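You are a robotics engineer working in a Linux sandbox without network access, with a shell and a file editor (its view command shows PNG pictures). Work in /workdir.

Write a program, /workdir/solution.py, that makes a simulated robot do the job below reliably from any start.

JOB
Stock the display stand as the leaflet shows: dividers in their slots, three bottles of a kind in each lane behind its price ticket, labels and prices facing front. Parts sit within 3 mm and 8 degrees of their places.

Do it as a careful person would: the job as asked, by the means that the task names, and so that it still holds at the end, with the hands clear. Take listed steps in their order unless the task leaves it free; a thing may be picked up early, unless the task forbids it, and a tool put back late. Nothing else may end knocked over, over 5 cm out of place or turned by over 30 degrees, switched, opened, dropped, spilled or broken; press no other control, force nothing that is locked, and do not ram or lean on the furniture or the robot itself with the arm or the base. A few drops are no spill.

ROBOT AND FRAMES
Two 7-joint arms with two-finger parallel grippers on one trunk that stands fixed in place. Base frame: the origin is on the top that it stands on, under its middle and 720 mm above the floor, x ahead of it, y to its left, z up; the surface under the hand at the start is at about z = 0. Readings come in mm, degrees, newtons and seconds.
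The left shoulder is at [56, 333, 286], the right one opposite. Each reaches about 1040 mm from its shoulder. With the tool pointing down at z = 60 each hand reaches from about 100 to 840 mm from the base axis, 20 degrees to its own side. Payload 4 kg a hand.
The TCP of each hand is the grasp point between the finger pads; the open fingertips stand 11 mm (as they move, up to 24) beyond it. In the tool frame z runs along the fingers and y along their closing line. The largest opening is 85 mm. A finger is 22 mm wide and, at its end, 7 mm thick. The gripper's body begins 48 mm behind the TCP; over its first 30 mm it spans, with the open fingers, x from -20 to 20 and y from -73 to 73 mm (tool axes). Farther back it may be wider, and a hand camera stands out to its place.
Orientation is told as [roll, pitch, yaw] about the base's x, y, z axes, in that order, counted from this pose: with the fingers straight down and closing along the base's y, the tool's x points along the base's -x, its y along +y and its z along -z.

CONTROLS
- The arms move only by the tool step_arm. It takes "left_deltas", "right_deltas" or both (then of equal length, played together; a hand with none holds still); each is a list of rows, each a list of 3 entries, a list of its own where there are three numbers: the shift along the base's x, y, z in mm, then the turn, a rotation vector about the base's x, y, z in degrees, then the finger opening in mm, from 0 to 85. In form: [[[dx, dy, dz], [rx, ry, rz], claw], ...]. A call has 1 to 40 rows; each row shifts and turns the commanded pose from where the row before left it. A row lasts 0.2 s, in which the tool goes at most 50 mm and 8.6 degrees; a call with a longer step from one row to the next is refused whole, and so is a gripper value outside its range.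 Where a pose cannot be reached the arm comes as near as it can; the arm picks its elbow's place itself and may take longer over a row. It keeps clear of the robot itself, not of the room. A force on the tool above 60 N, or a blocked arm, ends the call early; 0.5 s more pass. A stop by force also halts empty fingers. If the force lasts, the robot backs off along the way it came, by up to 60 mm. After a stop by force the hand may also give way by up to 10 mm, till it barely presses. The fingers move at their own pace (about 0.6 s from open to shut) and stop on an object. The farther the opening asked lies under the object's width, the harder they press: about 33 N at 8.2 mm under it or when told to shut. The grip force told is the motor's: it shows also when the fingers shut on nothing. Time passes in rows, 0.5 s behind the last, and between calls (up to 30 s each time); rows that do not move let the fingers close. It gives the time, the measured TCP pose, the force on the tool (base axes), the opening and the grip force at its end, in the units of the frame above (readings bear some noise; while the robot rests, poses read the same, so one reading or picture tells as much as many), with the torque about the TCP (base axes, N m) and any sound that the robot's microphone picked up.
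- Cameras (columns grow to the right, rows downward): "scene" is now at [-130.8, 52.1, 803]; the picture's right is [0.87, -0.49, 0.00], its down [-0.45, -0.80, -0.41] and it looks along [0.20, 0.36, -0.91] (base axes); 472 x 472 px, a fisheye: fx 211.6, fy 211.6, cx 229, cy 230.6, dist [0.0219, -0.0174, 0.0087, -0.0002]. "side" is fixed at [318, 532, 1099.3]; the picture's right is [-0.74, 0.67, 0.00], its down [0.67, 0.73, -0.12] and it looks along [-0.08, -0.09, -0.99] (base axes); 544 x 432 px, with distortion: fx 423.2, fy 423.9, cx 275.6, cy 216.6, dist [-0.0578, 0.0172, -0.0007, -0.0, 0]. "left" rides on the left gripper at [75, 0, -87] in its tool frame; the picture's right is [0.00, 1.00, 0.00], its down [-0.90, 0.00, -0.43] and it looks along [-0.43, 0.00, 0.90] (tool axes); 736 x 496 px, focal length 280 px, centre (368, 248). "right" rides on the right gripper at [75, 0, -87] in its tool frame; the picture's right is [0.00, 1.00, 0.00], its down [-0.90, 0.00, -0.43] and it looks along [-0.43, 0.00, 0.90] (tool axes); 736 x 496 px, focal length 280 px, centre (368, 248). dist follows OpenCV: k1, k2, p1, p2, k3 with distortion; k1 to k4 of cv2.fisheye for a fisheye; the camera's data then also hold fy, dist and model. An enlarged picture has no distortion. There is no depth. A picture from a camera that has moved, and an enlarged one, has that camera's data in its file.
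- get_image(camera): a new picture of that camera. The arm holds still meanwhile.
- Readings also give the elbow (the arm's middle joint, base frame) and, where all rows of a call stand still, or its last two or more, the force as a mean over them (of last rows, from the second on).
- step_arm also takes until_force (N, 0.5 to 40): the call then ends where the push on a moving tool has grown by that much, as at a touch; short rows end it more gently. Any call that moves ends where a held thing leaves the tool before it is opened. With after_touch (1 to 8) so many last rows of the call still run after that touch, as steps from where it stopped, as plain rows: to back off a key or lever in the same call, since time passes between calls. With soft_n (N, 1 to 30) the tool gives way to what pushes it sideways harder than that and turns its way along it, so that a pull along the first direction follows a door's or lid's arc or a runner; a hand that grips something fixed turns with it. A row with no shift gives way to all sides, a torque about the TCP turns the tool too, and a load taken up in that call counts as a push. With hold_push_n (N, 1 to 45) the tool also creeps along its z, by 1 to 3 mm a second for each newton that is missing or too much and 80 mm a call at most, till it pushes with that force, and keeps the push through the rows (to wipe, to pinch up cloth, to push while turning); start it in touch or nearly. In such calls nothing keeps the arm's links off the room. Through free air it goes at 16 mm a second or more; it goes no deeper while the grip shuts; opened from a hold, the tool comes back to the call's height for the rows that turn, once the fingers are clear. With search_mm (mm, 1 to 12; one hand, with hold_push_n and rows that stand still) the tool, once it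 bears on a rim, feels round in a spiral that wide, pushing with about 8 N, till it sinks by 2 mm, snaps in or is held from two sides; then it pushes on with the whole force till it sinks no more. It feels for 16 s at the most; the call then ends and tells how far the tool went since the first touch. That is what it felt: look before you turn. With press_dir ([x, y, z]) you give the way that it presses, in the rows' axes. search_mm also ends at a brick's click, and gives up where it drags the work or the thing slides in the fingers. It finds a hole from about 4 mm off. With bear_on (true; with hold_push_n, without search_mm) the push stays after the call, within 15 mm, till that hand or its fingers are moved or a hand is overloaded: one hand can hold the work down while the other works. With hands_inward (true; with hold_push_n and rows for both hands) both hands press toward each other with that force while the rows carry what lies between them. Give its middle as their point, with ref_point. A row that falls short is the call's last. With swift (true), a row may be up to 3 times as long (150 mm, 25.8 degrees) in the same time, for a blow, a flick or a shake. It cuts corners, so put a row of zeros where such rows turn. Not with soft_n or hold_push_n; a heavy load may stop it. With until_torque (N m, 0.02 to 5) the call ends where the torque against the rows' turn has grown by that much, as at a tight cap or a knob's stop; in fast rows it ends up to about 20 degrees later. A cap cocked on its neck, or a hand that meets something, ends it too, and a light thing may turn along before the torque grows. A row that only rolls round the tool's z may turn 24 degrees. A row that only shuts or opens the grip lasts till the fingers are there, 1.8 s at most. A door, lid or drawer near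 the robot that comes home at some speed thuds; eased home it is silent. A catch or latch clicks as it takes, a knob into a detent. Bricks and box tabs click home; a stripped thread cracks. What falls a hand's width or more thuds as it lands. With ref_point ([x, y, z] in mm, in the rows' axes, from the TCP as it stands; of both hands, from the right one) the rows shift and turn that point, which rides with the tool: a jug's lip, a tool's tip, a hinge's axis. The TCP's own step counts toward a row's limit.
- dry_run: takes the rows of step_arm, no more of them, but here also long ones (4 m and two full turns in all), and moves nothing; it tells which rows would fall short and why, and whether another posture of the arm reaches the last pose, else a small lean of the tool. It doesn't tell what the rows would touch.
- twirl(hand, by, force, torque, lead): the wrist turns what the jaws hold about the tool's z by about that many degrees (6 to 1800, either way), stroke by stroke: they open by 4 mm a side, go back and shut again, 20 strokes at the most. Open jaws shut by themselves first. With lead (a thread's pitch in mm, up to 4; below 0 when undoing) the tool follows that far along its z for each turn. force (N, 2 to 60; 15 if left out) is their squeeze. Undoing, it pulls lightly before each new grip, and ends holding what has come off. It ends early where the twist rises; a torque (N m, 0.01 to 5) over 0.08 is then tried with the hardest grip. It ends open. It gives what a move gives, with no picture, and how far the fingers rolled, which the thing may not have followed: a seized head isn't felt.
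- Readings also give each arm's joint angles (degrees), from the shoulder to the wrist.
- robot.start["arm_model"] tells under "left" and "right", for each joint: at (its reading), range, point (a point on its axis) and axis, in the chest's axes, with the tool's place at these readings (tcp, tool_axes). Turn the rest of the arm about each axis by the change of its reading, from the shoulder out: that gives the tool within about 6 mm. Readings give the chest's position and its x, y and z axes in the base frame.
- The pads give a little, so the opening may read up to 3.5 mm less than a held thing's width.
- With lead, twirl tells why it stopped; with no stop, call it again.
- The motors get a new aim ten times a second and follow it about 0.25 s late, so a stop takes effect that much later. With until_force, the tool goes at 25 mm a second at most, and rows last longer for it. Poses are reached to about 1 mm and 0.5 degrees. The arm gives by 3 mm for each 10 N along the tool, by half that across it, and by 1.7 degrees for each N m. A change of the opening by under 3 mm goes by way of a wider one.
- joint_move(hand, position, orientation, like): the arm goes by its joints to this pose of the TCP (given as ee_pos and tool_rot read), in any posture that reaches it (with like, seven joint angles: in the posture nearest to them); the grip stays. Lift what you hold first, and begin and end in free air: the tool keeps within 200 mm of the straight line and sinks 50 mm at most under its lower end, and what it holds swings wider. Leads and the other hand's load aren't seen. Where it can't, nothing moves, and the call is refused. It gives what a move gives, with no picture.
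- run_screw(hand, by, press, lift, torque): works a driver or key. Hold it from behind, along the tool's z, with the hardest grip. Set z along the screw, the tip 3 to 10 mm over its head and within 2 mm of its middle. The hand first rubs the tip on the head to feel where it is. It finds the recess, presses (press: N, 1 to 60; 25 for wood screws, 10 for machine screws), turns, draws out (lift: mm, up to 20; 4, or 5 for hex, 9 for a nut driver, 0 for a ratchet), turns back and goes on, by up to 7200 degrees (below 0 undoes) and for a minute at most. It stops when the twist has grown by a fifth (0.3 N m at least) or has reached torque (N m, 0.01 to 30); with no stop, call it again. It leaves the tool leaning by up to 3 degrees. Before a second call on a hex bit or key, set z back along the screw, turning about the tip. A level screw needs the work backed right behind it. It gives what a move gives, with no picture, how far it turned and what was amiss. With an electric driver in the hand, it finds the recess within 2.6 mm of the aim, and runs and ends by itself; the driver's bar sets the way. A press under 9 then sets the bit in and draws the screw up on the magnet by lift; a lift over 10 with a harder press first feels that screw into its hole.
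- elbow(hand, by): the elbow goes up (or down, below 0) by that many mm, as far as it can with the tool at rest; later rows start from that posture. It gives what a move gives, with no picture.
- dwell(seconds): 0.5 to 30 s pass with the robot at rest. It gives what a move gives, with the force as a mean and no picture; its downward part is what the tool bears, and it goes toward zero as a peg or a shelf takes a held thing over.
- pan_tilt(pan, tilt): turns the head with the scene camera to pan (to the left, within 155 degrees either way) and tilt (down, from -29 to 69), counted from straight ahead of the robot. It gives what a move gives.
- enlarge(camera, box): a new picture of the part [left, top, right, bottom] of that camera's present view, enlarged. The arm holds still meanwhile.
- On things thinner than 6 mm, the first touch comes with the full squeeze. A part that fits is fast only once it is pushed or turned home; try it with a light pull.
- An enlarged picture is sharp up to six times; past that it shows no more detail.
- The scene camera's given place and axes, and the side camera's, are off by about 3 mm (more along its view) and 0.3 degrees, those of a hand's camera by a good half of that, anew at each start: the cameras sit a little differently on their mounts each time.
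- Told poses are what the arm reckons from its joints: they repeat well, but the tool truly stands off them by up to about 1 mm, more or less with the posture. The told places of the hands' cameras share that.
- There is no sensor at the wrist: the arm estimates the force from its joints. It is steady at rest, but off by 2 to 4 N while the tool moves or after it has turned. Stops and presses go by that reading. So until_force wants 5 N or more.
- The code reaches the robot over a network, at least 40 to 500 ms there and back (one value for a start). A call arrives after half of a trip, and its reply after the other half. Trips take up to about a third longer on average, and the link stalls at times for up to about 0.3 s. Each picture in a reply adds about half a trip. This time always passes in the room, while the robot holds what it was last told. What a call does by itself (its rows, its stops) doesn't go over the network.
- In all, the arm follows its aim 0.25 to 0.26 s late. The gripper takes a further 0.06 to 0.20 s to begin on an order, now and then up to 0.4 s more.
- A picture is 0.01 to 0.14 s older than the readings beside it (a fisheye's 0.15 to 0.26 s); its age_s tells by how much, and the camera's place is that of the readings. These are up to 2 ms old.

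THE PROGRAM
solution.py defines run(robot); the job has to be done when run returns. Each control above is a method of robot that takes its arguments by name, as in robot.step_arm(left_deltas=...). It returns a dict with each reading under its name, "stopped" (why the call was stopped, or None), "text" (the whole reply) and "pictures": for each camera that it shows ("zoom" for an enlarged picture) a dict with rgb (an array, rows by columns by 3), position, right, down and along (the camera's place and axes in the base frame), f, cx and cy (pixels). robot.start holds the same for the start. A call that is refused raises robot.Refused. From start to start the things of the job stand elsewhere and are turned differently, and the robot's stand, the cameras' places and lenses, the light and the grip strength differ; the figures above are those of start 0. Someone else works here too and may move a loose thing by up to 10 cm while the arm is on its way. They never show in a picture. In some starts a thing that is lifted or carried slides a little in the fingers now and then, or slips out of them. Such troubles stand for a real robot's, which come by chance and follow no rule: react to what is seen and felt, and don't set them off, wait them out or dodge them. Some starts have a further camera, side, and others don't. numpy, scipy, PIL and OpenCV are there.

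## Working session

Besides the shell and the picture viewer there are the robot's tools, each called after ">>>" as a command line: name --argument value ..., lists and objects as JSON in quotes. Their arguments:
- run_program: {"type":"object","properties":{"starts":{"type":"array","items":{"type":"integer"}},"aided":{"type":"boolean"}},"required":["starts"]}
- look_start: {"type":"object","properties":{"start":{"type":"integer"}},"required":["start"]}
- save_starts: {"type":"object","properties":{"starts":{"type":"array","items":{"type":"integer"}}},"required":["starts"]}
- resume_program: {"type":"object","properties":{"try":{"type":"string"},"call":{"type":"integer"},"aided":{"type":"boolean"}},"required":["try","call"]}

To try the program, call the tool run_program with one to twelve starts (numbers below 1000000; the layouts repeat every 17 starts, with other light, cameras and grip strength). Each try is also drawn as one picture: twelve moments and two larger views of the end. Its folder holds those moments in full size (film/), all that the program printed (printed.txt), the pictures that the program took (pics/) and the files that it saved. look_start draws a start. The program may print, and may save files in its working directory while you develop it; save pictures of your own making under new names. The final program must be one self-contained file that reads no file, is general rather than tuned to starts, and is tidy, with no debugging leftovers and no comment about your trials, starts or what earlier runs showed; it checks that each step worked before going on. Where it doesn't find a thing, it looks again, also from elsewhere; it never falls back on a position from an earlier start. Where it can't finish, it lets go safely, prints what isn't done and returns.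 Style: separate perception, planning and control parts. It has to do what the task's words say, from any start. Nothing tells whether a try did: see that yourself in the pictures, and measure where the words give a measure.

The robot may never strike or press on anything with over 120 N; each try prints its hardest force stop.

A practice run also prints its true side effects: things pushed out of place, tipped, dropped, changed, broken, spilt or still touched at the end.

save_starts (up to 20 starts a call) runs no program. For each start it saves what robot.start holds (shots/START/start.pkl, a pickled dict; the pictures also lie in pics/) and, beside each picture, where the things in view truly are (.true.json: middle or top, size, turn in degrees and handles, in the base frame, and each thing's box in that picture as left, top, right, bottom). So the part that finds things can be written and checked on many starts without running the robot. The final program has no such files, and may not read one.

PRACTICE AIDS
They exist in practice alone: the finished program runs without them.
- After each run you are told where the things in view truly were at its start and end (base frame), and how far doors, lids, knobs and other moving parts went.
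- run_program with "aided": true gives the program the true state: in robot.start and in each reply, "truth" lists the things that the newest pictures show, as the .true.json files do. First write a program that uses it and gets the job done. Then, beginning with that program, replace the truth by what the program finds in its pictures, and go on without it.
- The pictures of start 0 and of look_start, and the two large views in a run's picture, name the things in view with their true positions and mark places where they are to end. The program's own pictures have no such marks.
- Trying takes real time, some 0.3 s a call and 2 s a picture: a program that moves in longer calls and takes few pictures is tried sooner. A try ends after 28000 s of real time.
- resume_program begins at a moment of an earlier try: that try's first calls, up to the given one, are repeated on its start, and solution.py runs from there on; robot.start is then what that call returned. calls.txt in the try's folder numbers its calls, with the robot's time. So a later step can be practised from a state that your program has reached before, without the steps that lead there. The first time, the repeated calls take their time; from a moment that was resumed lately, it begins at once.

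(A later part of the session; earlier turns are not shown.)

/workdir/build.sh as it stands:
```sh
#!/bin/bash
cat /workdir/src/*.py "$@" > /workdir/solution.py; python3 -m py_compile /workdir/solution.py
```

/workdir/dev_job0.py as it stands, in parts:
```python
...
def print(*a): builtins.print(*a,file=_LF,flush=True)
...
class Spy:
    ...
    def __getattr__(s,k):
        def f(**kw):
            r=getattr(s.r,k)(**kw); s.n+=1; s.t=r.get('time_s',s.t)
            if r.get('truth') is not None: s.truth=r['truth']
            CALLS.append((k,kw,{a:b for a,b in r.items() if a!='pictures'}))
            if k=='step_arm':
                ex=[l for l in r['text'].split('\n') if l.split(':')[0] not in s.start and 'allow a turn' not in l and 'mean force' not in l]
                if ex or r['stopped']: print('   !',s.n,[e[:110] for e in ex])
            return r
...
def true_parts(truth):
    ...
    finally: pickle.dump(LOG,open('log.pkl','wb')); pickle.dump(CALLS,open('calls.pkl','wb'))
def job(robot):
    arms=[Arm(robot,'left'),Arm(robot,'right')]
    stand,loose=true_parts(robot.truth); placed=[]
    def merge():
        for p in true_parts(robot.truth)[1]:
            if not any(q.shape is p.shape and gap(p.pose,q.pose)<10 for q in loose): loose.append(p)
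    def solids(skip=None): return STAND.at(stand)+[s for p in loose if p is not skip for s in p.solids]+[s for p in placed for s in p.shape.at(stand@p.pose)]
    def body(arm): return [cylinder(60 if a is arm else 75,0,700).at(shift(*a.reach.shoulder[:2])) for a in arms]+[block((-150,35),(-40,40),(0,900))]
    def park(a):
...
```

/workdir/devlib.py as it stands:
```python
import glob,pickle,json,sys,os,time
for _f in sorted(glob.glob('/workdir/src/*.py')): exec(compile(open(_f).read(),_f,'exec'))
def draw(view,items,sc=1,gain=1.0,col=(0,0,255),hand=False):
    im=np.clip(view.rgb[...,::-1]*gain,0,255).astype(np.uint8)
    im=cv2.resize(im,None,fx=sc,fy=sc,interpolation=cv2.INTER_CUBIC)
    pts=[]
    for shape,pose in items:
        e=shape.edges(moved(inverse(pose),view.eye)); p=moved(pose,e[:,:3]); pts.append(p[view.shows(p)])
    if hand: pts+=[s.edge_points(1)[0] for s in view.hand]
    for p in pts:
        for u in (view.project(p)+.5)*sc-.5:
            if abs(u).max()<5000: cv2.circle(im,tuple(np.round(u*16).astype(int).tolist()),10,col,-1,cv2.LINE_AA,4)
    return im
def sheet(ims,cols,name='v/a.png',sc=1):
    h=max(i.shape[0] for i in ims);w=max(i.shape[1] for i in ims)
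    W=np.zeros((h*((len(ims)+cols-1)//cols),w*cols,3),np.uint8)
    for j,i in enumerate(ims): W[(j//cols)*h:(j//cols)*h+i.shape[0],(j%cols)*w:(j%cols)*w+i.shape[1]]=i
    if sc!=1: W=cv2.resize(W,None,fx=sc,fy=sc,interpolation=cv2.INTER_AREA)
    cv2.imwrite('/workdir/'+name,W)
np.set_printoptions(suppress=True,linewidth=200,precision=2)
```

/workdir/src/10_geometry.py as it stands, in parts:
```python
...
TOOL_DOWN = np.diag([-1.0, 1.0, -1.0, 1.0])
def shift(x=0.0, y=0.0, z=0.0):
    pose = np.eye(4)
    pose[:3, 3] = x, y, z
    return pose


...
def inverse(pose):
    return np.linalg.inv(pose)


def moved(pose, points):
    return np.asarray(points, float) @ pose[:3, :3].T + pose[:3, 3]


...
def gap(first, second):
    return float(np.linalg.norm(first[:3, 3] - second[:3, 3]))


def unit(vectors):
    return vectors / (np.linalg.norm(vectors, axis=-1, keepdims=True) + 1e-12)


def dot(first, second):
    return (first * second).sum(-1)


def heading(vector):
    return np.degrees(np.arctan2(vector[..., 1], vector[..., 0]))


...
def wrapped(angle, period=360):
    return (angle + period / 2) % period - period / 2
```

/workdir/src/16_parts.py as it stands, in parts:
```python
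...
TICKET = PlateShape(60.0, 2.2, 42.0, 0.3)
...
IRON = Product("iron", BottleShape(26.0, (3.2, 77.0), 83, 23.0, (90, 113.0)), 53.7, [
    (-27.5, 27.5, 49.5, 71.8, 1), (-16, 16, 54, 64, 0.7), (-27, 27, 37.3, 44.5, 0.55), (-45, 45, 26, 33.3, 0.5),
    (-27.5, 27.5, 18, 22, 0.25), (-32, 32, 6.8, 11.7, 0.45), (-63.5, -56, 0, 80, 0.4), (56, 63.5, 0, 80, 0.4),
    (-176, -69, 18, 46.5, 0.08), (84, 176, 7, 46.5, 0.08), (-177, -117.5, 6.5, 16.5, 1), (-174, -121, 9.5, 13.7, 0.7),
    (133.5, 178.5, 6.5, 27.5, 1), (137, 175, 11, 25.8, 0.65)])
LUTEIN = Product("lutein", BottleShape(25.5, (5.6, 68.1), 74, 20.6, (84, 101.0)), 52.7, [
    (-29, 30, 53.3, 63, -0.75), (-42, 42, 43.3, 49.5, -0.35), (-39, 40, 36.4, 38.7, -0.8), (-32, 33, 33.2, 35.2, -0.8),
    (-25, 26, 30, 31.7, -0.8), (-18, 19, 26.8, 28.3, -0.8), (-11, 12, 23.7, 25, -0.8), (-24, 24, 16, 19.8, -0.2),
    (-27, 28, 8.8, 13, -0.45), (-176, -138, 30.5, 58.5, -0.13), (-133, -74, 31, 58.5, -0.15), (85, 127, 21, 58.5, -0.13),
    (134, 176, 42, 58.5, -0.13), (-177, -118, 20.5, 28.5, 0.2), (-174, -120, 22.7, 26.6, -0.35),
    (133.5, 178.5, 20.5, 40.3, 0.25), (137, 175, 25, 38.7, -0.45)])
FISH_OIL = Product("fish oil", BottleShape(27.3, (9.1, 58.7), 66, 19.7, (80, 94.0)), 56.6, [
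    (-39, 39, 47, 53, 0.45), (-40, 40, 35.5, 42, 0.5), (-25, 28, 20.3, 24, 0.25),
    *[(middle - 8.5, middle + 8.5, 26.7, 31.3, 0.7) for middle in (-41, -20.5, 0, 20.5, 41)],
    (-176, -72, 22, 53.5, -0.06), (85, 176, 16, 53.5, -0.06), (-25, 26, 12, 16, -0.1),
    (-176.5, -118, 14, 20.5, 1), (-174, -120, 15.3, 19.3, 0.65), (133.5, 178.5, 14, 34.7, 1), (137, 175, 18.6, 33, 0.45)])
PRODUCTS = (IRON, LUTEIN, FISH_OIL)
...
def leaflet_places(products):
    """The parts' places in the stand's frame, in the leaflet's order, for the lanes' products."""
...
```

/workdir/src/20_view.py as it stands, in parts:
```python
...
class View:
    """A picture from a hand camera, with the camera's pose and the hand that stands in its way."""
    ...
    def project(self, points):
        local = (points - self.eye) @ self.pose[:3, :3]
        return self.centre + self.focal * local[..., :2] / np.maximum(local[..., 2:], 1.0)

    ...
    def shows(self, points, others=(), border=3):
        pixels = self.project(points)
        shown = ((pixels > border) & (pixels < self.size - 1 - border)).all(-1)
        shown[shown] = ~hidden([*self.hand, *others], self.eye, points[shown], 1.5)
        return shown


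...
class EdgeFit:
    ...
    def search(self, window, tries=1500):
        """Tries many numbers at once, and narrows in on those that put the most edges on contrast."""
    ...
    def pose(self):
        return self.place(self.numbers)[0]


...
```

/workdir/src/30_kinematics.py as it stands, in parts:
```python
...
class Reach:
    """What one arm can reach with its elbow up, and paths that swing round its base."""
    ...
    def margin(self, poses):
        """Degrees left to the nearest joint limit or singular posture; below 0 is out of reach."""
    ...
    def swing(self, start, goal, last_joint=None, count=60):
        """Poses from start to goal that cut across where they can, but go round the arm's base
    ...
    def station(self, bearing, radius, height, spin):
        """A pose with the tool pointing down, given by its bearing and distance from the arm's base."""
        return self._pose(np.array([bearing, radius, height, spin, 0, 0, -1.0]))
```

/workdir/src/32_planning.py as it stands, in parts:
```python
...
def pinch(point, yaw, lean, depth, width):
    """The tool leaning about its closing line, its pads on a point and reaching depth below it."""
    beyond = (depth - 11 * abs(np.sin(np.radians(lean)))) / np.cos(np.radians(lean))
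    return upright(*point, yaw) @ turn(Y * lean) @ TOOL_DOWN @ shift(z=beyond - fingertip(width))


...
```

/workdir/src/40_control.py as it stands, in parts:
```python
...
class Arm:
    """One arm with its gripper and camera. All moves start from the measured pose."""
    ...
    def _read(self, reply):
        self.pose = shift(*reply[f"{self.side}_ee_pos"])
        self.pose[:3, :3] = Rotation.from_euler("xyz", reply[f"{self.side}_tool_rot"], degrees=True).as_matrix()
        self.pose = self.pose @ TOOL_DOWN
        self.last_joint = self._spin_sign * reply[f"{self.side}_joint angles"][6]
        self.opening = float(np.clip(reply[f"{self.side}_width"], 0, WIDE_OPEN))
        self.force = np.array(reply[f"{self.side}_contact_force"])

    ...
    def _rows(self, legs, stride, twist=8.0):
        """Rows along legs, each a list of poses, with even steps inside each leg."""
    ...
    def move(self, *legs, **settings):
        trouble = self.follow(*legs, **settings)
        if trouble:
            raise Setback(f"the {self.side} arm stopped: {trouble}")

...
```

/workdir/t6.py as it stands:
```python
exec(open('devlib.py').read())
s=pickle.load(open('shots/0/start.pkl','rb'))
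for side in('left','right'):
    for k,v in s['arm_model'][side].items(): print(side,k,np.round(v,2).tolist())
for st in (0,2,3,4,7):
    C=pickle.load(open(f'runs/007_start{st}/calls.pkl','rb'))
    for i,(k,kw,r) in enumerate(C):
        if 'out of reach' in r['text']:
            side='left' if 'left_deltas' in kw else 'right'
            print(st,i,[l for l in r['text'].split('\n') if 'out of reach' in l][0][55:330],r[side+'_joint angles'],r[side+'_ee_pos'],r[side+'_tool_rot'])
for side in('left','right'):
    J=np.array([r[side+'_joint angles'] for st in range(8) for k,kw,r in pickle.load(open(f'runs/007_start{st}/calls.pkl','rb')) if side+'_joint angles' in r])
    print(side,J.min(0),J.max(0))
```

```bash
cd /workdir && sed -i 's/np.round(v,2).tolist())/v)/' t6.py && python3 t6.py | tail -n +5
```

```text
left slides [False, False, False, False, False, False, False]
left tcp [168.4, 662.6, 35.2]
left tool_axes [[-1.0, 0.0016, 0.0021], [0.0016, 1.0, -0.0002], [-0.0021, -0.0002, -1.0]]
right at [49.25, 25.9, -0.44, 80.59, 0.2, 73.54, 130.34]
right range [[-175.0, 175.0], [-126.0, 126.0], [-175.0, 175.0], [2.0, 145.0], [-175.0, 175.0], [-117.0, 117.0], [-175.0, 175.0]]
right point [[60.0, -330.0, -128.3], [64.1, -333.5, 0.0], [128.9, -268.0, 189.3], [184.0, -194.3, 378.5], [308.4, -37.7, 319.4], [374.0, 39.8, 289.3], [373.8, 39.9, 121.9]]
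right axis [[0.0, 0.0, 1.0], [-0.7576, 0.6528, 0.0], [-0.2852, -0.3309, -0.8995], [-0.762, 0.6476, 0.0033], [-0.6202, -0.7313, 0.2838], [-0.7627, 0.6468, -0.0001], [0.0002, 0.0004, 1.0]]
right slides [False, False, False, False, False, False, False]
right tcp [373.8, 39.8, -20.2]
right tool_axes [[-1.0, -0.0007, 0.0002], [-0.0007, 1.0, -0.0004], [-0.0002, -0.0004, -1.0]]
0 89 an: row 7 (row 7: joint 1 at its end (1 is at the shoulder); short by 11.0 mm and 3.0 degrees) [175.3, -56.1, 91.3, 127.1, 62.3, 69.3, 38.0] [267.7, -83.7, 110.9] [-0.1, 0.2, -25.2]
0 99 an: row 10 (row 10: joint 1 at its end (1 is at the shoulder); short by 6.0 mm and 6.0 degrees) [175.2, -40.4, 91.0, 110.4, 42.4, 73.7, -103.3] [280.6, -39.9, 218.2] [-0.2, 0.0, 174.7]
0 109 an: row 3 (row 3: joint 1 at its end (1 is at the shoulder); short by 3.0 mm and 2.0 degrees) [175.4, -36.0, 90.9, 106.6, 37.2, 76.1, -147.9] [271.9, -32.6, 248.7] [0.0, -0.1, 126.7]
2 112 an: row 8 (row 8: joint 1 at its end (1 is at the shoulder); short by 22.0 mm and 3.0 degrees) [175.4, -60.0, 93.3, 118.1, 64.3, 73.8, 57.8] [320.2, -60.6, 109.5] [0.0, 0.0, -13.4]
2 122 an: row 6 (row 6: joint 1 at its end (1 is at the shoulder); short by 8.0 mm and 4.0 degrees) [175.4, -35.2, 96.4, 107.3, 37.2, 71.8, -130.8] [291.0, -33.3, 231.7] [-0.5, -0.2, 139.7]
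3 112 an: row 7 (row 7: joint 1 at its end (1 is at the shoulder); short by 36.0 mm and 5.0 degrees) [175.3, -57.4, 91.9, 124.2, 62.5, 70.9, 40.9] [282.3, -76.2, 111.1] [-0.3, 0.3, -24.9]
3 122 an: row 7 (row 7: joint 1 at its end (1 is at the shoulder); short by 13.0 mm and 7.0 degrees) [175.5, -35.6, 91.2, 112.4, 38.3, 69.1, -128.2] [252.8, -29.5, 225.3] [-1.9, -1.1, 150.0]
3 128 an: row 16 (row 16: joint 1 at its end (1 is at the shoulder); short by 2.0 mm and 4.0 degrees) [175.4, -26.9, 96.7, 106.7, 28.2, 71.7, -26.5] [254.2, -30.1, 260.6] [-0.2, 0.4, -119.2]
3 132 an: row 2 (row 2: joint 1 at its end (1 is at the shoulder); short by 10.0 mm and 7.0 degrees) [175.2, -30.9, 92.0, 106.8, 32.1, 74.3, -153.9] [252.3, -30.7, 260.2] [0.0, -0.3, 118.4]
3 140 an: row 13 (row 13: joint 1 at its end (1 is at the shoulder); short by 1.0 mm and 6.0 degrees) [175.3, -32.9, 89.9, 106.9, 34.0, 75.6, -135.2] [252.5, -30.1, 260.2] [-0.3, -0.3, 139.5]
4 242 n: row 17 (row 17: joint 1 at its end (1 is at the shoulder); short by 7.0 mm and 6.0 degrees) [175.5, -50.3, 89.6, 93.8, 50.1, 87.8, -83.7] [381.2, 28.1, 243.0] [0.2, -0.2, 175.0]
7 112 an: row 5 (row 5: joint 1 at its end (1 is at the shoulder); short by 19.0 mm and 3.0 degrees) [175.4, -59.2, 93.4, 118.8, 63.3, 73.3, 31.8] [314.0, -63.7, 111.1] [-0.4, 0.0, -39.1]
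7 122 an: row 6 (row 6: joint 1 at its end (1 is at the shoulder); short by 14.0 mm and 8.0 degrees) [175.3, -42.3, 87.9, 107.8, 43.8, 77.9, -141.1] [287.4, -34.3, 232.5] [-0.6, -0.1, 137.9]
left [-145.7  -75.3 -131.7   56.7  -64.1   24.  -169.3] [175.5  75.5 154.7 142.   71.6 113.  165.4]
right [ -45.2  -64.9  -43.2   34.6  -33.    29.3 -153.9] [175.5  67.5 112.3 139.9  64.3 101.6 140. ]
```

```bash
cd /workdir && cat > t6.py <<'E'
exec(open('devlib.py').read())
for st,side,rng in ((2,'right',(0,114)),(4,'left',(150,244))):
    C=pickle.load(open(f'runs/007_start{st}/calls.pkl','rb')); last=np.zeros(7)
    for i,(k,kw,r) in list(enumerate(C))[rng[0]:rng[1]]:
        if side+'_deltas' in kw:
            j=np.array(r[side+'_joint angles'])
            if abs(j-last).max()>15: print(i,j.round(),np.round(r[side+'_ee_pos']),np.round(r[side+'_tool_rot']),np.round(r[side+'_elbow'])); last=j
E
python3 t6.py
```

```text
2 [-36.  17.  72.  93. -17.  82. 140.] [  60. -709.  330.] [  -0.    0. -150.] [ 160. -416.  686.]
22 [ 12.  -5.  47.  96.   4.  87. 115.] [ 291. -522.  380.] [   0.   -0. -100.] [  31. -344.  705.]
24 [ 0. -4. 38. 96.  3. 87. -3.] [ 288. -525.  379.] [  0.   0. 140.] [  35. -337.  706.]
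26 [  -8.   -3.   30.   96.    2.   87. -122.] [ 289. -524.  381.] [-0.  0. 20.] [  38. -333.  706.]
28 [  28.   -2.  -11.   95.   -1.   87. -118.] [ 289. -137.  380.] [  0.  -0. 101.] [  51. -341.  706.]
30 [ 30.  -2. -10.  95.  -0.  87.   0.] [ 291. -137.  380.] [   0.    0. -140.] [  51. -341.  706.]
32 [ 31.  -2.  -9.  95.  -0.  87. 120.] [ 289. -137.  379.] [ -0.  -0. -20.] [  51. -342.  706.]
34 [ 64.  53. -18.  39.  15.  79. 114.] [300. 326. 227.] [ 8. -5.  9.] [211. -29. 538.]
36 [71. 52.  5. 41. -4. 78.  2.] [300. 326. 228.] [   0.   10. -110.] [171. -19. 547.]
38 [  78.   52.   24.   42.  -20.   78. -112.] [300. 325. 225.] [ -9.  -5. 130.] [138.  -5. 541.]
40 [  31.  -26.   97.   93.   25.   84. -138.] [  60. -710.  330.] [  0.  -0. -22.] [ -84. -432.  668.]
111 [150. -65.  74. 128.  61.  86.   9.] [ 332. -205.  144.] [ -0.   0. -71.] [ 391. -513.  470.]
112 [175. -60.  93. 118.  64.  74.  58.] [320. -61. 110.] [  0.   0. -13.] [ 421. -347.  501.]
233 [ 168.  -36.  122.  110.   38.   56. -165.] [410. 127. 142.] [  0.   0. -80.] [304. 364. 628.]
242 [176. -50.  90.  94.  50.  88. -84.] [381.  28. 243.] [  0.  -0. 175.] [380. 343. 559.]
```

```bash
cd /workdir && cat > t7.py <<'E'
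exec(open('devlib.py').read())
import re
def tool(r,side):
    p=shift(*r[side+'_ee_pos']); p[:3,:3]=Rotation.from_euler('xyz',r[side+'_tool_rot'],degrees=True).as_matrix(); return p@TOOL_DOWN
for d in sys.argv[1:]:
    C=pickle.load(open(d+'/calls.pkl','rb')); print('###',d)
    prev=None; hold=None
    for i,(k,kw,r) in enumerate(C):
        if k=='step_arm':
            side='left' if 'left_deltas' in kw else 'right'; T=tool(r,side); claw=kw[side+'_deltas'][-1][2]
            if claw>0: hold=None
        tr=r.get('truth')
        if not tr or k=='step_arm' or i<5: continue
        held=None
        if claw==0:
            held=min((t for t in tr if 'stand' not in t['name']),key=lambda t:np.linalg.norm(t['centre']-moved(T,Z*35)))
            h=np.r_[moved(inverse(T),held['centre']),wrapped(held['yaw']-heading(T[:3,1])),held['tilt']]
            if hold is not None and (abs(h-hold)[:3].max()>2.0 or abs(wrapped(h-hold))[3:].max()>1.9): print(i,'slide',held['name'],(h-hold).round(1),T[:3,3].round())
            hold=h
        if prev:
            for t in tr:
                if t is held or np.linalg.norm(t['centre']-moved(T,Z*70))<50 and claw<60: continue
                c=[p for p in known if p['name']==t['name']]
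                if not c: continue
                q=min(c,key=lambda p:np.linalg.norm(np.subtract(p['centre'],t['centre'])))
                e=np.subtract(t['centre'],q['centre'])
                if i>50 and (np.linalg.norm(e)>2.3 or abs(wrapped(t['yaw']-q['yaw']))>2): print(i,'moved',t['name'],t['centre'],e,t['yaw']-q['yaw'],'tool',T[:3,3].round(),claw)
        else: known=[]
        known=[p for p in known if not any(np.linalg.norm(np.subtract(p['centre'],t['centre']))<20 for t in tr)]+tr
        prev=tr
E
python3 t7.py runs/007_start*; python3 -c "
import pickle
C=pickle.load(open('/workdir/runs/007_start1/calls.pkl','rb'))
print([(k,len(r.get('truth') or [])) for k,kw,r in C[60:70]]); print(C[0][2]['truth'][1])"
```

```text
### runs/007_start0
150 slide sealed lutein bottle [-0.2 -0.5 -0.5 -5.3  0. ] [346. 355. 249.]
232 slide sealed fish oil bottle [-0.1 -0.4  0.2 -0.   2. ] [299. 288. 147.]
### runs/007_start1
### runs/007_start2
75 slide lane divider [ 0.4  0.7  2.6 -0.   1. ] [314. 391. 138.]
93 moved lane divider [400.0, 106.0, 30.0] [ 1. -3.  0.] 0.0 tool [409.  72.  53.] 0.0
141 slide sealed iron bottle [-0.6 -0.3 16.5  0.5  0. ] [321. 724. 140.]
152 moved sealed iron bottle [364.0, 432.0, 71.0] [  3.   5. -21.] 0.0 tool [364. 427. 191.] 53.0
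154 moved sealed lutein bottle [379.0, 641.0, 51.0] [94.  0.  0.] 2.0 tool [285. 641. 149.] 63
187 slide sealed fish oil bottle [-0.6  0.3 -0.2 -0.5  2. ] [378. 296. 146.]
245 slide sealed fish oil bottle [ 2.1 -0.9 -0.  -0.3 -1. ] [318. 290. 242.]
247 slide sealed fish oil bottle [-0.9  0.2 -1.   0.6  2. ] [320. 291. 146.]
### runs/007_start3
255 slide sealed fish oil bottle [-0.3  0.6  0.  -0.1  2. ] [372. 279. 146.]
293 slide sealed fish oil bottle [ 0.1  0.5  1.8 -3.9  1. ] [318. 278. 245.]
### runs/007_start4
54 slide lane divider [ 0.4 -1.8 -0.   0.1  2. ] [317. -34.  95.]
184 slide sealed fish oil bottle [-0.1  1.   0.2  0.1  2. ] [ 368. -203.  146.]
245 moved sealed fish oil bottle [381.0, 28.0, 47.0] [ 58. -12.   0.] 211.0 tool [381.  29. 301.] 85.0
### runs/007_start5
235 slide sealed lutein bottle [ 0.7  0.4 -0.6 -4.9  0. ] [344. 171. 153.]
346 moved sealed iron bottle [238.0, 234.0, 71.0] [  1.  -1. -33.] 0.0 tool [248. 232. 176.] 53.0
### runs/007_start6
258 slide sealed fish oil bottle [ 0.3 -0.2 -0.9  0.2  2. ] [379.  45. 146.]
309 moved sealed iron bottle [306.0, 174.0, 71.0] [-6.  2.  0.] -8.0 tool [277. 290. 141.] 61
348 moved sealed iron bottle [258.0, 167.0, 71.0] [  3.   0. -33.] 1.0 tool [263. 172. 178.] 53.0
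### runs/007_start7
185 slide sealed fish oil bottle [0.1 0.1 0.3 0.1 2. ] [420. 288. 145.]
245 slide sealed fish oil bottle [-0.8 -1.2 -0.2 -0.4  2. ] [362. 292. 146.]
[('step_arm', 16), ('step_arm', 16), ('get_image', 16), ('step_arm', 16), ('get_image', 16), ('step_arm', 16), ('step_arm', 16), ('step_arm', 16), ('step_arm', 16), ('get_image', 16)]
{'name': 'lane divider', 'centre': [390.0, -130.0, 30.0], 'size': [4.0, 189.0, 44.0], 'yaw': -71.0, 'tilt': 0, 'foot_top_z': [8.0, 52.0]}
```

```bash
cd /workdir && cat > t8.py <<'E'
exec(open('devlib.py').read())
def tool(r,side):
    p=shift(*r[side+'_ee_pos']); p[:3,:3]=Rotation.from_euler('xyz',r[side+'_tool_rot'],degrees=True).as_matrix(); return p@TOOL_DOWN
d,a,b,name=sys.argv[1],int(sys.argv[2]),int(sys.argv[3]),sys.argv[4]
C=pickle.load(open(d+'/calls.pkl','rb')); print('##',d)
for i,(k,kw,r) in enumerate(C[:b]):
    if k=='step_arm': side='left' if 'left_deltas' in kw else 'right'; T=tool(r,side)
    if i<a: continue
    ref=np.array(eval(sys.argv[5])) if len(sys.argv)>5 else moved(T,Z*35)
    t=min((t for t in r['truth'] if name in t['name']),key=lambda t:np.linalg.norm(t['centre']-ref))
    print(i,k[:4],len(kw.get(side+'_deltas',[])),T[:3,3],r.get(side+'_width'),r.get(side+'_finger_force'),r.get(side+'_contact_force'),t['centre'],t['yaw'],t['tilt'],moved(inverse(T),t['centre']).round(1),(r['stopped'] or '')[:60])
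E
python3 t8.py runs/007_start2 135 154 iron; python3 t8.py runs/007_start6 290 311 iron "(309,174,71)";  python3 t8.py runs/007_start5 336 348 iron
```

```text
## runs/007_start2
135 step 1 [321.5 725.  141.7] 68.4 0.0 [-0.4, 1.8, -1.6] [321.0, 725.0, 57.0] -86.0 0 [-0.1 -0.4 84.7] 
136 step 4 [321.6 724.5 125.6] 68.4 0.0 [0.1, -0.9, 0.3] [321.0, 725.0, 57.0] -86.0 0 [ 0.9 -0.7 68.6] 
137 step 2 [321.3 725.  115.5] 68.4 0.0 [-0.3, 0.2, -1.3] [321.0, 725.0, 57.0] -86.0 0 [-0.1 -0.2 58.5] 
138 step 1 [321.3 725.1 115.9] 46.4 41.5 [-0.7, 1.1, -1.1] [321.0, 725.0, 57.0] -86.0 0 [-0.3 -0.2 58.9] 
139 get_ 0 [321.3 725.1 115.9] None None None [321.0, 725.0, 57.0] -86.0 0 [-0.3 -0.2 58.9] 
140 step 4 [321.3 724.3 140.4] 46.4 41.1 [0.5, 0.4, -1.7] [321.0, 723.0, 65.0] -85.0 0 [-0.9 -0.5 75.4] 
141 get_ 0 [321.3 724.3 140.4] None None None [321.0, 723.0, 65.0] -85.0 0 [-0.9 -0.5 75.4] 
142 step 11 [359.3 429.7 236.7] 46.4 41.6 [0.0, 1.1, -3.2] [359.0, 429.0, 162.0] -84.0 0 [-0.7 -0.4 74.7] 
143 get_ 0 [359.3 429.7 236.7] None None None [359.0, 429.0, 162.0] -84.0 0 [-0.7 -0.4 74.7] 
144 step 6 [362.2 426.6 166.6] 46.4 41.5 [0.5, -0.3, -1.9] [361.0, 427.0, 92.0] -84.0 1 [-1.  -0.5 74.6] 
145 get_ 0 [362.2 426.6 166.6] None None None [361.0, 427.0, 92.0] -84.0 1 [-1.  -0.5 74.6] 
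146 step 1 [363.8 426.  164.5] 46.4 40.7 [0.2, 1.7, -1.6] [363.0, 430.0, 90.0] -84.0 3 [ 0.  -0.5 74.6] 
147 step 1 [364.2 427.1 159.3] 46.4 41.6 [1.4, 1.3, -1.3] [363.0, 430.0, 85.0] -84.0 3 [-0.9 -0.4 74.4] 
148 step 1 [364.3 427.  156.6] 46.4 41.2 [0.3, 1.6, -0.8] [363.0, 430.0, 82.0] -84.0 2 [-0.2 -0.8 74.7] 
149 step 12 [364.7 427.4 146.2] 46.4 41.7 [-0.9, -1.2, -1.4] [364.0, 430.0, 71.0] -84.0 2 [-1.  -0.6 75.2] stopped in row 9 (left hand): the force on the tool changed 
150 step 1 [364.7 427.3 146.1] 53.2 0.1 [-1.0, -1.7, -1.6] [364.0, 432.0, 71.0] -84.0 0 [ 1.1 -0.5 75.2] 
151 step 4 [364.  427.3 191. ] 53.2 0.0 [-1.1, -1.3, -0.9] [364.0, 432.0, 71.0] -84.0 0 [ -1.2   0.  120.1] 
152 get_ 0 [364.  427.3 191. ] None None None [364.0, 432.0, 71.0] -84.0 0 [ -1.2   0.  120.1] 
153 step 9 [284.9 640.8 148.8] 63.1 0.0 [-0.3, -1.4, -2.2] [149.0, 520.0, 57.0] 175.0 0 [  29.3 -179.5   91.8] 
## runs/007_start6
290 step 2 [326.6 372.7 104.7] 63.5 0.0 [0.0, -0.9, -0.4] [312.0, 172.0, 71.0] -84.0 0 [200.8  11.   34.3] 
291 step 1 [326.7 372.7 105. ] 40.7 21.8 [-0.1, 0.1, -0.9] [312.0, 172.0, 71.0] -84.0 0 [200.8  12.2  34.6] 
292 get_ 0 [326.7 372.7 105. ] None None None [312.0, 172.0, 71.0] -84.0 0 [200.8  12.2  34.6] 
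293 step 4 [326.3 371.4 128.8] 40.7 21.7 [-0.1, 0.5, -0.4] [312.0, 172.0, 71.0] -84.0 0 [199.5  11.3  58.2] 
294 get_ 0 [326.3 371.4 128.8] None None None [312.0, 172.0, 71.0] -84.0 0 [199.5  11.3  58.2] 
295 step 14 [314.7 104.1 248.2] 40.7 21.6 [-3.1, -1.7, 3.4] [312.0, 172.0, 71.0] -84.0 0 [ -4.2  68.1 177.1] 
296 get_ 0 [314.7 104.1 248.2] None None None [312.0, 172.0, 71.0] -84.0 0 [ -4.2  68.1 177.1] 
297 step 8 [316.4 103.9 154.1] 40.7 21.6 [-2.5, -1.0, 3.2] [312.0, 172.0, 71.0] -84.0 0 [-2.7 68.2 83.1] 
298 get_ 0 [316.4 103.9 154.1] None None None [312.0, 172.0, 71.0] -84.0 0 [-2.7 68.2 83.1] 
299 step 2 [317.9 104.2 148.2] 40.7 21.8 [-3.8, -1.7, 3.8] [312.0, 172.0, 71.0] -84.0 0 [-1.2 68.  77.2] 
300 step 1 [317.5 104.7 145. ] 40.7 21.7 [-3.6, -1.0, 3.1] [312.0, 172.0, 71.0] -84.0 0 [-2.4 68.4 73.2] 
301 step 1 [317.5 104.8 140.3] 40.7 21.7 [-3.2, -0.2, 1.9] [312.0, 172.0, 71.0] -84.0 0 [-1.8 67.6 69.1] 
302 step 11 [318.2 105.  119.2] 40.7 22.2 [-1.6, -0.8, 2.9] [312.0, 172.0, 71.0] -84.0 0 [-1.1 67.5 47.8] stopped in row 11 (left hand): the force on the tool changed
303 step 1 [318.2 105.1 119. ] 47.9 0.1 [-1.8, -0.3, 2.2] [312.0, 172.0, 71.0] -84.0 0 [-1.1 67.4 47.6] 
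304 step 4 [317.2 104.6 164. ] 47.9 0.0 [-0.5, -2.1, 1.5] [312.0, 172.0, 71.0] -84.0 0 [-2.2 68.  92.6] 
305 get_ 0 [317.2 104.6 164. ] None None None [312.0, 172.0, 71.0] -84.0 0 [-2.2 68.  92.6] 
306 step 22 [ 59.9 710.5 330.5] 47.9 0.1 [3.8, 0.5, -5.2] [312.0, 172.0, 71.0] -84.0 0 [462.6 371.  263.2] 
307 step 40 [218.3  20.5 146.7] 61.6 0.1 [-1.3, 1.8, 0.3] [312.0, 172.0, 71.0] -84.0 0 [161.4  75.6  75.4] 
308 step 8 [277.1 290.  140.7] 61.6 0.1 [-1.7, 1.7, 0.0] [306.0, 174.0, 71.0] -92.0 0 [-117.2   23.3   69.7] 
309 get_ 0 [277.1 290.  140.7] None None None [306.0, 174.0, 71.0] -92.0 0 [-117.2   23.3   69.7] 
310 step 1 [277.  292.1 123.4] 61.6 0.0 [0.2, 1.9, -0.1] [306.0, 174.0, 71.0] -92.0 0 [-119.4   22.4   52.8] 
## runs/007_start5
336 step 12 [243.9 233.5 263.8] 46.3 37.7 [-4.1, 0.0, -2.1] [235.0, 236.0, 202.0] -89.0 0 [-23.2   0.4  58. ] 
337 get_ 0 [243.9 233.5 263.8] None None None [235.0, 236.0, 201.0] -89.0 0 [-23.7   0.4  58.9] 
338 step 8 [246.2 232.9 165.3] 46.3 38.1 [-4.9, -0.1, -3.2] [237.0, 235.0, 104.0] -89.0 0 [-22.7  -0.1  57.7] 
339 get_ 0 [246.2 232.9 165.3] None None None [237.0, 235.0, 104.0] -89.0 0 [-22.7  -0.1  57.7] 
340 step 2 [248.2 233.4 160. ] 46.3 37.7 [-2.8, -1.6, -3.4] [239.0, 235.0, 98.0] -89.0 0 [-23.1  -0.5  58.3] 
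341 step 1 [247.2 232.8 156.9] 46.3 38.1 [-3.1, 0.7, -2.9] [237.0, 235.0, 95.0] -89.0 1 [-22.8  -0.   58.5] 
342 step 1 [247.3 232.9 151.6] 46.3 38.0 [-3.3, -2.2, -3.3] [237.0, 235.0, 90.0] -89.0 1 [-22.6  -0.1  58.3] 
343 step 11 [246.9 232.6 132.4] 46.3 37.6 [0.6, 1.9, 0.8] [238.0, 234.0, 71.0] -89.0 0 [-23.1  -0.7  57.6] 
344 step 1 [247.  232.4 131.3] 53.3 0.1 [1.8, 2.2, -0.2] [238.0, 234.0, 71.0] -89.0 0 [-22.4  -0.5  56.7] 
345 step 4 [247.5 232.3 176.1] 53.3 0.1 [1.1, 2.4, 1.2] [238.0, 234.0, 71.0] -89.0 0 [-44.4  -0.6  95.8] 
346 get_ 0 [247.5 232.3 176.1] None None None [238.0, 234.0, 71.0] -89.0 0 [-44.4  -0.6  95.8] 
347 step 30 [  59.4 -710.5  330.1] 53.3 0.0 [5.4, 4.5, 3.7] [238.0, 234.0, 71.0] -89.0 0 [ 548.7 -787.9  263.2] 
```

```bash
cd /workdir
python3 - <<'E'
s=open('/workdir/dev_job0.py').read()
head=s[:s.index('def job(robot)')]
open('/workdir/dev_spy.py','w').write(head)
E
cat > dev_reach.py <<'E'
def job(robot):
    arms=[Arm(robot,'left'),Arm(robot,'right')]
    stand,loose=true_parts(robot.truth); R=[]
    def ring(a,b,s):
        g=a.reach.station(b,310,380,s); ax=np.array(robot.start['arm_model'][a.side]['axis'])
        t=robot.t
        r=robot.joint_move(hand=a.side,position=g[:3,3].tolist(),orientation=Rotation.from_matrix((g@TOOL_DOWN)[:3,:3]).as_euler('xyz',degrees=True).tolist(),like=[float(b*ax[0][2]),0,0,95,0,85,float(s*a._spin_sign)])
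        a._read(r); print('ring',a.side,b,s,r[a.side+'_joint angles'],round(robot.t-t,1),r['stopped'],[l for l in r['text'].split('\n') if l.split(':')[0] not in robot.start])
    for a in arms:
        a.move(a.reach.swing(a.pose,a.reach.station(heading(a.pose[:3,3]-a.reach.shoulder),310,380,np.clip(a.last_joint,-140,140)),a.last_joint)); ring(a,90*a.outward,0)
    poses=[p.pose for p in loose if p.shape is TICKET]+[stand@p.pose for p in leaflet_places(PRODUCTS) if p.shape is TICKET]
    for a in arms:
        for k,p in enumerate(poses):
            b=heading(p[:3,3]-a.reach.shoulder); b=a.outward*np.clip(b*a.outward,-55,90); ring(a,b,0)
            for yaw in (0,180):
                for lean in range(-60,61,15):
                    g=p@pinch((0,0,33),yaw,lean,9,2.2); up=shift(z=50)@g
                    path=a.reach.swing(a.pose,up,a.last_joint)
                    rows=a._rows([path[1:],[g]],40,15)
                    try: t=robot.dry_run(**{a.side+'_deltas':rows[:40]})['text']
                    except robot.Refused as e: t='REFUSED '+str(e)
                    R.append((a.side,k,yaw,lean,g,len(rows),t))
        ring(a,90*a.outward,0)
    pickle.dump(R,open('reach.pkl','wb'))
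E
./build.sh dev_spy.py dev_reach.py
```

```text
(no output)
```

>>> run_program --starts '[0,4]' --aided true

```text
start 0: the program ran to its end; ended at 94 s after 236 calls; force stops 0; side effects: none; picture: runs/008_start0/film.png
truly, at the start (base frame, mm): display stand middle [293.0, 356.0, 37.0], turned -91.0 degrees; lane divider middle [367.0, 188.0, 30.0], turned -89.0 degrees; lane divider middle [368.0, 152.0, 30.0], turned -89.0 degrees; lane divider middle [369.0, 116.0, 30.0], turned -89.0 degrees; lane divider middle [370.0, 80.0, 30.0], turned -89.0 degrees; price ticket middle [169.0, 0.0, 29.0], turned -73.0 degrees; price ticket middle [118.0, 169.0, 29.0], turned -73.0 degrees; price ticket middle [143.0, 84.0, 29.0], turned -73.0 degrees; sealed lutein bottle middle [232.0, 544.0, 51.0], turned -58.0 degrees; sealed iron bottle middle [109.0, 597.0, 57.0], turned -163.0 degrees; sealed fish oil bottle middle [213.0, 627.0, 47.0], turned -79.0 degrees; sealed fish oil bottle middle [334.0, 527.0, 47.0], turned -126.0 degrees; sealed lutein bottle middle [331.0, 627.0, 51.0], turned -29.0 degrees; sealed iron bottle middle [320.0, 713.0, 57.0], turned -82.0 degrees; sealed iron bottle middle [442.0, 531.0, 57.0], turned -27.0 degrees; sealed fish oil bottle middle [414.0, 635.0, 47.0], turned -176.0 degrees
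truly, at the end (base frame, mm): display stand middle [293.0, 356.0, 37.0], turned -91.0 degrees; lane divider middle [367.0, 188.0, 30.0], turned -89.0 degrees; lane divider middle [368.0, 152.0, 30.0], turned -89.0 degrees; lane divider middle [369.0, 116.0, 30.0], turned -89.0 degrees; lane divider middle [370.0, 80.0, 30.0], turned -89.0 degrees; price ticket middle [169.0, 0.0, 29.0], turned -73.0 degrees; price ticket middle [118.0, 169.0, 29.0], turned -73.0 degrees; price ticket middle [143.0, 84.0, 29.0], turned -73.0 degrees; sealed lutein bottle middle [232.0, 544.0, 51.0], turned -58.0 degrees; sealed iron bottle middle [109.0, 597.0, 57.0], turned -163.0 degrees; sealed fish oil bottle middle [213.0, 627.0, 47.0], turned -79.0 degrees; sealed fish oil bottle middle [334.0, 527.0, 47.0], turned -126.0 degrees; sealed lutein bottle middle [331.0, 627.0, 51.0], turned -29.0 degrees; sealed iron bottle middle [320.0, 713.0, 57.0], turned -82.0 degrees; sealed iron bottle middle [442.0, 531.0, 57.0], turned -27.0 degrees; sealed fish oil bottle middle [414.0, 635.0, 47.0], turned -176.0 degrees

start 4: the program ran to its end; ended at 158 s after 236 calls; force stops 0; side effects: none; picture: runs/008_start4/film.png
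truly, at the start (base frame, mm): display stand middle [304.0, -137.0, 37.0], turned -87.0 degrees; lane divider middle [419.0, -351.0, 30.0], turned -93.0 degrees; lane divider middle [417.0, -387.0, 30.0], turned -93.0 degrees; lane divider middle [415.0, -423.0, 30.0], turned -93.0 degrees; lane divider middle [413.0, -458.0, 30.0], turned -93.0 degrees; price ticket middle [207.0, -485.0, 29.0], turned -76.0 degrees; price ticket middle [165.0, -314.0, 29.0], turned -76.0 degrees; price ticket middle [186.0, -399.0, 29.0], turned -76.0 degrees; sealed lutein bottle middle [237.0, 40.0, 51.0], turned -50.0 degrees; sealed iron bottle middle [237.0, 127.0, 57.0], turned -155.0 degrees; sealed fish oil bottle middle [145.0, 183.0, 47.0], turned -103.0 degrees; sealed fish oil bottle middle [323.0, 40.0, 47.0], turned -125.0 degrees; sealed lutein bottle middle [317.0, 146.0, 51.0], turned -6.0 degrees; sealed iron bottle middle [323.0, 242.0, 57.0], turned -94.0 degrees; sealed iron bottle middle [410.0, 40.0, 57.0], turned -38.0 degrees; sealed fish oil bottle middle [409.0, 127.0, 47.0], turned -170.0 degrees
truly, at the end (base frame, mm): display stand middle [304.0, -137.0, 37.0], turned -87.0 degrees; lane divider middle [419.0, -351.0, 30.0], turned -93.0 degrees; lane divider middle [417.0, -387.0, 30.0], turned -93.0 degrees; lane divider middle [415.0, -423.0, 30.0], turned -93.0 degrees; lane divider middle [413.0, -458.0, 30.0], turned -93.0 degrees; price ticket middle [207.0, -485.0, 29.0], turned -76.0 degrees; price ticket middle [165.0, -314.0, 29.0], turned -76.0 degrees; price ticket middle [186.0, -399.0, 29.0], turned -76.0 degrees; sealed lutein bottle middle [237.0, 40.0, 51.0], turned -50.0 degrees; sealed iron bottle middle [237.0, 127.0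, 57.0], turned -155.0 degrees; sealed fish oil bottle middle [145.0, 183.0, 47.0], turned -103.0 degrees; sealed fish oil bottle middle [323.0, 40.0, 47.0], turned -125.0 degrees; sealed lutein bottle middle [317.0, 146.0, 51.0], turned -6.0 degrees; sealed iron bottle middle [323.0, 242.0, 57.0], turned -94.0 degrees; sealed iron bottle middle [410.0, 40.0, 57.0], turned -38.0 degrees; sealed fish oil bottle middle [409.0, 127.0, 47.0], turned -170.0 degrees
```

```bash
cd /workdir && head -5 runs/008_start0/log.txt | cut -c1-300; cat > t9.py <<'E'
exec(open('devlib.py').read())
import re,collections
for d in sys.argv[1:]:
    R=pickle.load(open(d+'/reach.pkl','rb')); rows=collections.OrderedDict()
    for side,k,yaw,lean,g,n,t in R:
        re_=Reach([60,330 if side=='left' else -330,285.8]); m=re_.margin(g)
        if 'every row' in t: c='OK'
        else:
            bad=[int(x) for x in re.findall(r'\d+',t.split('(')[0])]
            w=t.split('(',1)[1]
            c=('j'+re.search(r'joint (\d)',w).group(1) if 'joint' in w else 'oth' if 'other arm' in w else 'self' if 'meet' in w else '?')+('' if n in bad else '~')+('!' if 'no clear posture' in t else '')
        rows.setdefault((side,k,yaw),[]).append(f'{c}{m:+.0f}'.ljust(9))
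        if lean==0: rows[(side,k,yaw)].insert(0,str(g[:2,3].round()).ljust(14))
    for k,v in rows.items(): print(k[0][0],k[1],str(k[2]).ljust(3),''.join(v))
print(set(re.sub(r'[-\d.]+','#',t.split('(',1)[-1])[:200] for *_,t in R))
E
python3 t9.py runs/008_start0 runs/008_start4
```

```text
ring left 90.0 0 [-80.0, -0.7, 10.5, 93.9, -0.1, 87.0, 0.4] 6.1 None []
ring right -90.0 0 [-72.0, -0.9, 18.0, 94.0, 0.2, 87.1, 0.3] 7.5 None []
ring left -55.0 0 [28.6, 0.3, -26.1, 92.8, 0.2, 87.1, 0.2] 6.6 None []
ring left -55.0 0 [28.6, 0.3, -26.1, 92.8, 0.2, 87.1, 0.2] 4.4 None []
ring left -55.0 0 [28.6, 0.3, -26.1, 92.8, 0.2, 87.1, 0.2] 4.4 None []
l 0 0   [169.   0.]   j4!-44   j4!-196  j4!-103  OK-85    OK-19    OK-19    OK-19    OK-19    OK-20    
l 0 180 [169.   0.]   OK+3     OK+23    OK+42    OK+31    OK+8     OK-85    j4!-103  j4!-102  j4!-44   
l 1 0   [118. 169.]   self!-90 self!-98 j4!-66   j4!-103  j4!-17   OK-19    OK-19    OK-20    OK-20    
l 1 180 [118. 169.]   OK+33    OK+26    OK+13    OK+0     j4!-14   j4!-103  j4!-66   self!-191self!-184
l 2 0   [143.  84.]   self!-93 j4!-164  j4!-196  j4!-102  OK-18    OK-19    OK-19    OK-20    OK-20    
l 2 180 [143.  84.]   OK+19    OK+36    OK+30    OK+16    OK-2     j4!-102  j4!-103  j4!-79   self!-93 
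l 3 0   [198. 426.]   OK+28    OK+17    OK+6     OK-4     j4!-14   j4!-32   j4!-51   j4!-48   j4~-40   
l 3 180 [198. 426.]   OK-3     j4!-13   j4!-20   j4!-32   j4!-14   OK-4     OK-11    OK-14    OK-16    
l 4 0   [197. 358.]   OK+17    OK+6     OK-4     j4!-13   j4!-19   j4!-25   j4!-28   OK-27    OK-26    
l 4 180 [197. 358.]   OK+7     OK-3     j4!-13   j4!-19   j4!-19   j4!-13   OK-16    OK-18    OK-20    
l 5 0   [196. 290.]   OK+6     OK-5     j4!-14   j4!-19   j4!-19   j4!-12   OK-15    OK-18    OK-19    
l 5 180 [196. 290.]   OK+18    OK+7     OK-3     j4!-12   j4!-19   j4!-27   j4!-30   OK-28    OK-27    
r 0 0   [169.   0.]   oth!+11  OK+28    OK+44    OK+28    OK+8     OK-6     OK-44    j4!-44   j4!-59   
r 0 180 [169.   0.]   j4!-32   j4!-44   OK-44    OK-6     OK+8     OK+1     OK-4     OK-6     oth!-10  
r 1 0   [118. 169.]   oth!-30  oth!-9   oth!+21  self~!+45OK+25    OK+3     OK-34    OK-62    OK-61    
r 1 180 [118. 169.]   OK-61    OK-62    OK-34    OK+3     OK+4     OK-3     oth!-4   oth!-9   oth!-30  
r 2 0   [143.  84.]   oth!-7   oth!+14  OK+35    OK+38    OK+16    OK-3     OK-45    OK-56    j4!-49   
r 2 180 [143.  84.]   j4!-49   OK-56    OK-45    OK-3     OK+8     OK-1     OK-4     oth!-7   oth!-11  
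r 3 0   [198. 426.]   j6!-34   j6~!-22  j6~!-20  j4~!-20  j4~!-20  OK+21    OK+7     OK-47    OK-84    
r 3 180 [198. 426.]   OK-84    OK-47    OK-10    OK-10    j4!-20   j4!-20   j6!-20   j6!-22   j6!-34   
r 4 0   [197. 358.]   j6!-33   j6~!-22  j6~!-20  j4~!-20  OK+12    OK+27    OK-2     OK-69    OK-85    
r 4 180 [197. 358.]   OK-85    OK-69    OK-8     OK-9     OK-10    j4!-20   j6!-20   j6!-22   j6!-33   
r 5 0   [196. 290.]   j6!-33   j6~!-22  j6~!-20  OK+2     OK+40    OK+17    OK-8     OK-76    OK-84    
r 5 180 [196. 290.]   OK-84    OK-76    OK-8     OK-7     OK-9     OK-10    j6!-20   j6!-22   j6!-33   
l 0 0   [ 207. -485.] OK-95    OK-16    oth!-16  j4!-20   j4!-20   j4!-20   j6!-20   j6!-22   j6!-34   
l 0 180 [ 207. -485.] j6~!-34  j6~!-22  j6~!-20  j4~!-20  j4~!-20  j4~!-20  oth!+16  OK-14    OK-95    
l 1 0   [ 165. -314.] self!-96 self!-93 self!-15 self!-15 self!-15 self!-20 j6!-20   j6!-22   j6!-33   
l 1 180 [ 165. -314.] j6~!-33  j6~!-22  j6~!-20  self~!-20self~!+34self~!+18self~!-11self~!-93self~!-96
l 2 0   [ 186. -399.] self!-96 self!-85 self!-15 oth~-15  oth!-20  j4!-20   j6!-20   j6!-22   j6!-34   
l 2 180 [ 186. -399.] j6~!-34  j6~!-22  j6~!-20  j4~!-20  j4~!-20  self~+33 self~!+1 self~!-85self~!-96
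l 3 0   [205. -74.]   j4!-170  j4!-76   OK-68    OK-6     OK-3     OK-9     OK-10    OK-12    j6!-16   
l 3 180 [205. -74.]   j6!-16   OK+9     OK+31    OK+41    OK+18    OK-6     OK-68    j4!-76   j4!-67   
l 4 0   [ 208. -142.] j4~-77   OK-79    OK-59    OK-3     OK-6     OK-9     OK-11    j6!-13   j6!-32   
l 4 180 [ 208. -142.] j6!-32   j6~!-11  OK+19    OK+44    OK+25    OK+1     OK-59    OK-79    j4~-77   
l 5 0   [ 212. -210.] OK-82    OK-79    OK-31    OK-6     OK-7     OK-10    OK-11    j6!-22   j6!-32   
l 5 180 [ 212. -210.] j6!-32   j6~!-22  OK+0     OK+33    OK+34    OK+8     OK-31    OK-79    OK-82    
r 0 0   [ 207. -485.] j4!-22   j4!-55   j4!-69   j4!-69   j4!-8    OK-8     OK-12    OK-14    OK-15    
r 0 180 [ 207. -485.] OK+29    OK+32    OK+19    OK+6     j4!-8    j4!-69   j4!-75   j4!-110  j4!-92   
r 1 0   [ 165. -314.] self!+8  self!-3  self!-14 j4!-23   j4!-115  j4!-40   self!-25 self!-23 self!-22 
r 1 180 [ 165. -314.] self!+11 self!+0  self!-11 j4!-20   j4!-105  j4!-55   self!-31 self!-26 self!-24 
r 2 0   [ 186. -399.] self!-6  self!-17 j4!-39   j4!-65   j4!-105  j4!-11   OK-14    OK-16    OK-17    
r 2 180 [ 186. -399.] OK+27    OK+15    OK+4     j4!-8    j4!-105  j4!-65   j4!-83   j4!-62   self!-43 
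r 3 0   [205. -74.]   OK+18    OK+34    OK+34    OK+20    OK+3     OK-15    j4!-53   j4!-62   j4!-76   
r 3 180 [205. -74.]   j4!-30   j4!-47   j4!-53   OK-15    OK+3     OK-3     OK-8     OK-10    OK-12    
r 4 0   [ 208. -142.] OK+28    OK+34    OK+22    OK+10    OK-3     j4!-27   j4!-44   j4!-64   j4!-63   
r 4 180 [ 208. -142.] j4!-11   j4!-28   j4!-41   j4!-27   OK-3     OK-1     OK-8     OK-11    OK-12    
r 5 0   [ 212. -210.] OK+32    OK+21    OK+10    OK-0     j4!-10   j4!-21   j4!-42   j4!-46   OK-42    
r 5 180 [ 212. -210.] OK-3     j4!-12   j4!-17   j4!-21   j4!-10   OK-1     OK-9     OK-13    OK-14    
{'every row is in reach', "row #: the arm would meet the robot's body; short by # mm and # degrees; no clear posture reaches the last pose from here)", 'row #: joint # at its end (# is at the shoulder); short by # mm and # degrees; another posture of the arm reaches the last pose)', 'row #: joint # at its end (# is at the shoulder); short by # mm and # degrees; no clear posture reaches the last pose from here; it does with the tool turned by [#, #, #] degrees about the base axes)', 'row #: the arm would meet the other arm; short by # mm and # degrees; no clear posture reaches the last pose from here; it does with the tool turned by [#, #, #] degrees about the base axes)', 'row #: joint #, # at its end (# is at the shoulder); short by # mm and # degrees; no clear posture reaches the last pose from here; it does with the tool turned by [#, #, #] degrees about the base axe', 'row #: the arm would meet the other arm; short by # mm and # degrees; another posture of the arm reaches the last pose)', "row #: the arm would meet the robot's body; short by # mm and # degrees; another posture of the arm reaches the last pose)", 'row #: joint # at its end (# is at the shoulder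); short by # mm and # degrees; no clear posture reaches the last pose from here)', "row #: the arm would meet the robot's body; short by # mm and # degrees; no clear posture reaches the last pose from here; it does with the tool turned by [#, #, #] degrees about the base axes)"}
```

```bash
cd /workdir
cat >> devlib.py <<'E'
exec(open('/workdir/dev_spy.py').read().split('def true_parts')[1].split('LOG=[]')[0].join(['def true_parts','']))
def load(d,tags=None):
    L=pickle.load(open(d+'/log.pkl','rb')); F=sorted((f for f in glob.glob(d+'/pics/*.png') if '/000_' not in f),key=lambda f:int(os.path.basename(f).split('_')[0])); out=[]
    assert len(L)==len(F),(len(L),len(F))
    for l,f in zip(L,F):
        if tags and l['tag'] not in tags: continue
        p=json.load(open(f[:-4]+'.json')); p['rgb']=cv2.imread(f)[...,::-1]
        v=View(p,l['tool'],l['opening'],l['mount']); v.l=l; v.f=f; out.append(v)
    return out
def all_truth(V):
    P=[];S=None
    for v in V:
        s,ps=true_parts(v.l['truth']); S=s if s is not None else S
        P+=[p for p in ps if not any(gap(p.pose,q.pose)<10 for q in P)]
    for p,pr in zip(sorted([p for p in P if p.shape is TICKET],key=lambda p:p.pose[1,3]),(IRON,FISH_OIL,LUTEIN)): p.product=pr
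    return S,P
E
cat > t10.py <<'E'
exec(open('devlib.py').read())
ims=[]
for s in range(8):
    V=load(f'runs/007_start{s}',['survey']); S,P=all_truth(V)
    T=[p for p in P if p.shape is TICKET]; c=np.mean([p.middle for p in T],0); n=T[0].pose[:3,1]
    ok=[v for v in V if v.shows(np.array([p.middle for p in T]),border=30).all()]
    for sg in (1,-1):
        v=max(ok,key=lambda v:sg*dot(unit(v.eye-c),n)/np.linalg.norm(v.eye-c)); u=v.project(c[None])[0]
        ims.append(cv2.resize(cv2.getRectSubPix(v.rgb[...,::-1].astype(np.uint8),(200,170),tuple(u)),None,fx=2,fy=2))
sheet(ims,4)
E
python3 t10.py
```

```text
(no output)
```

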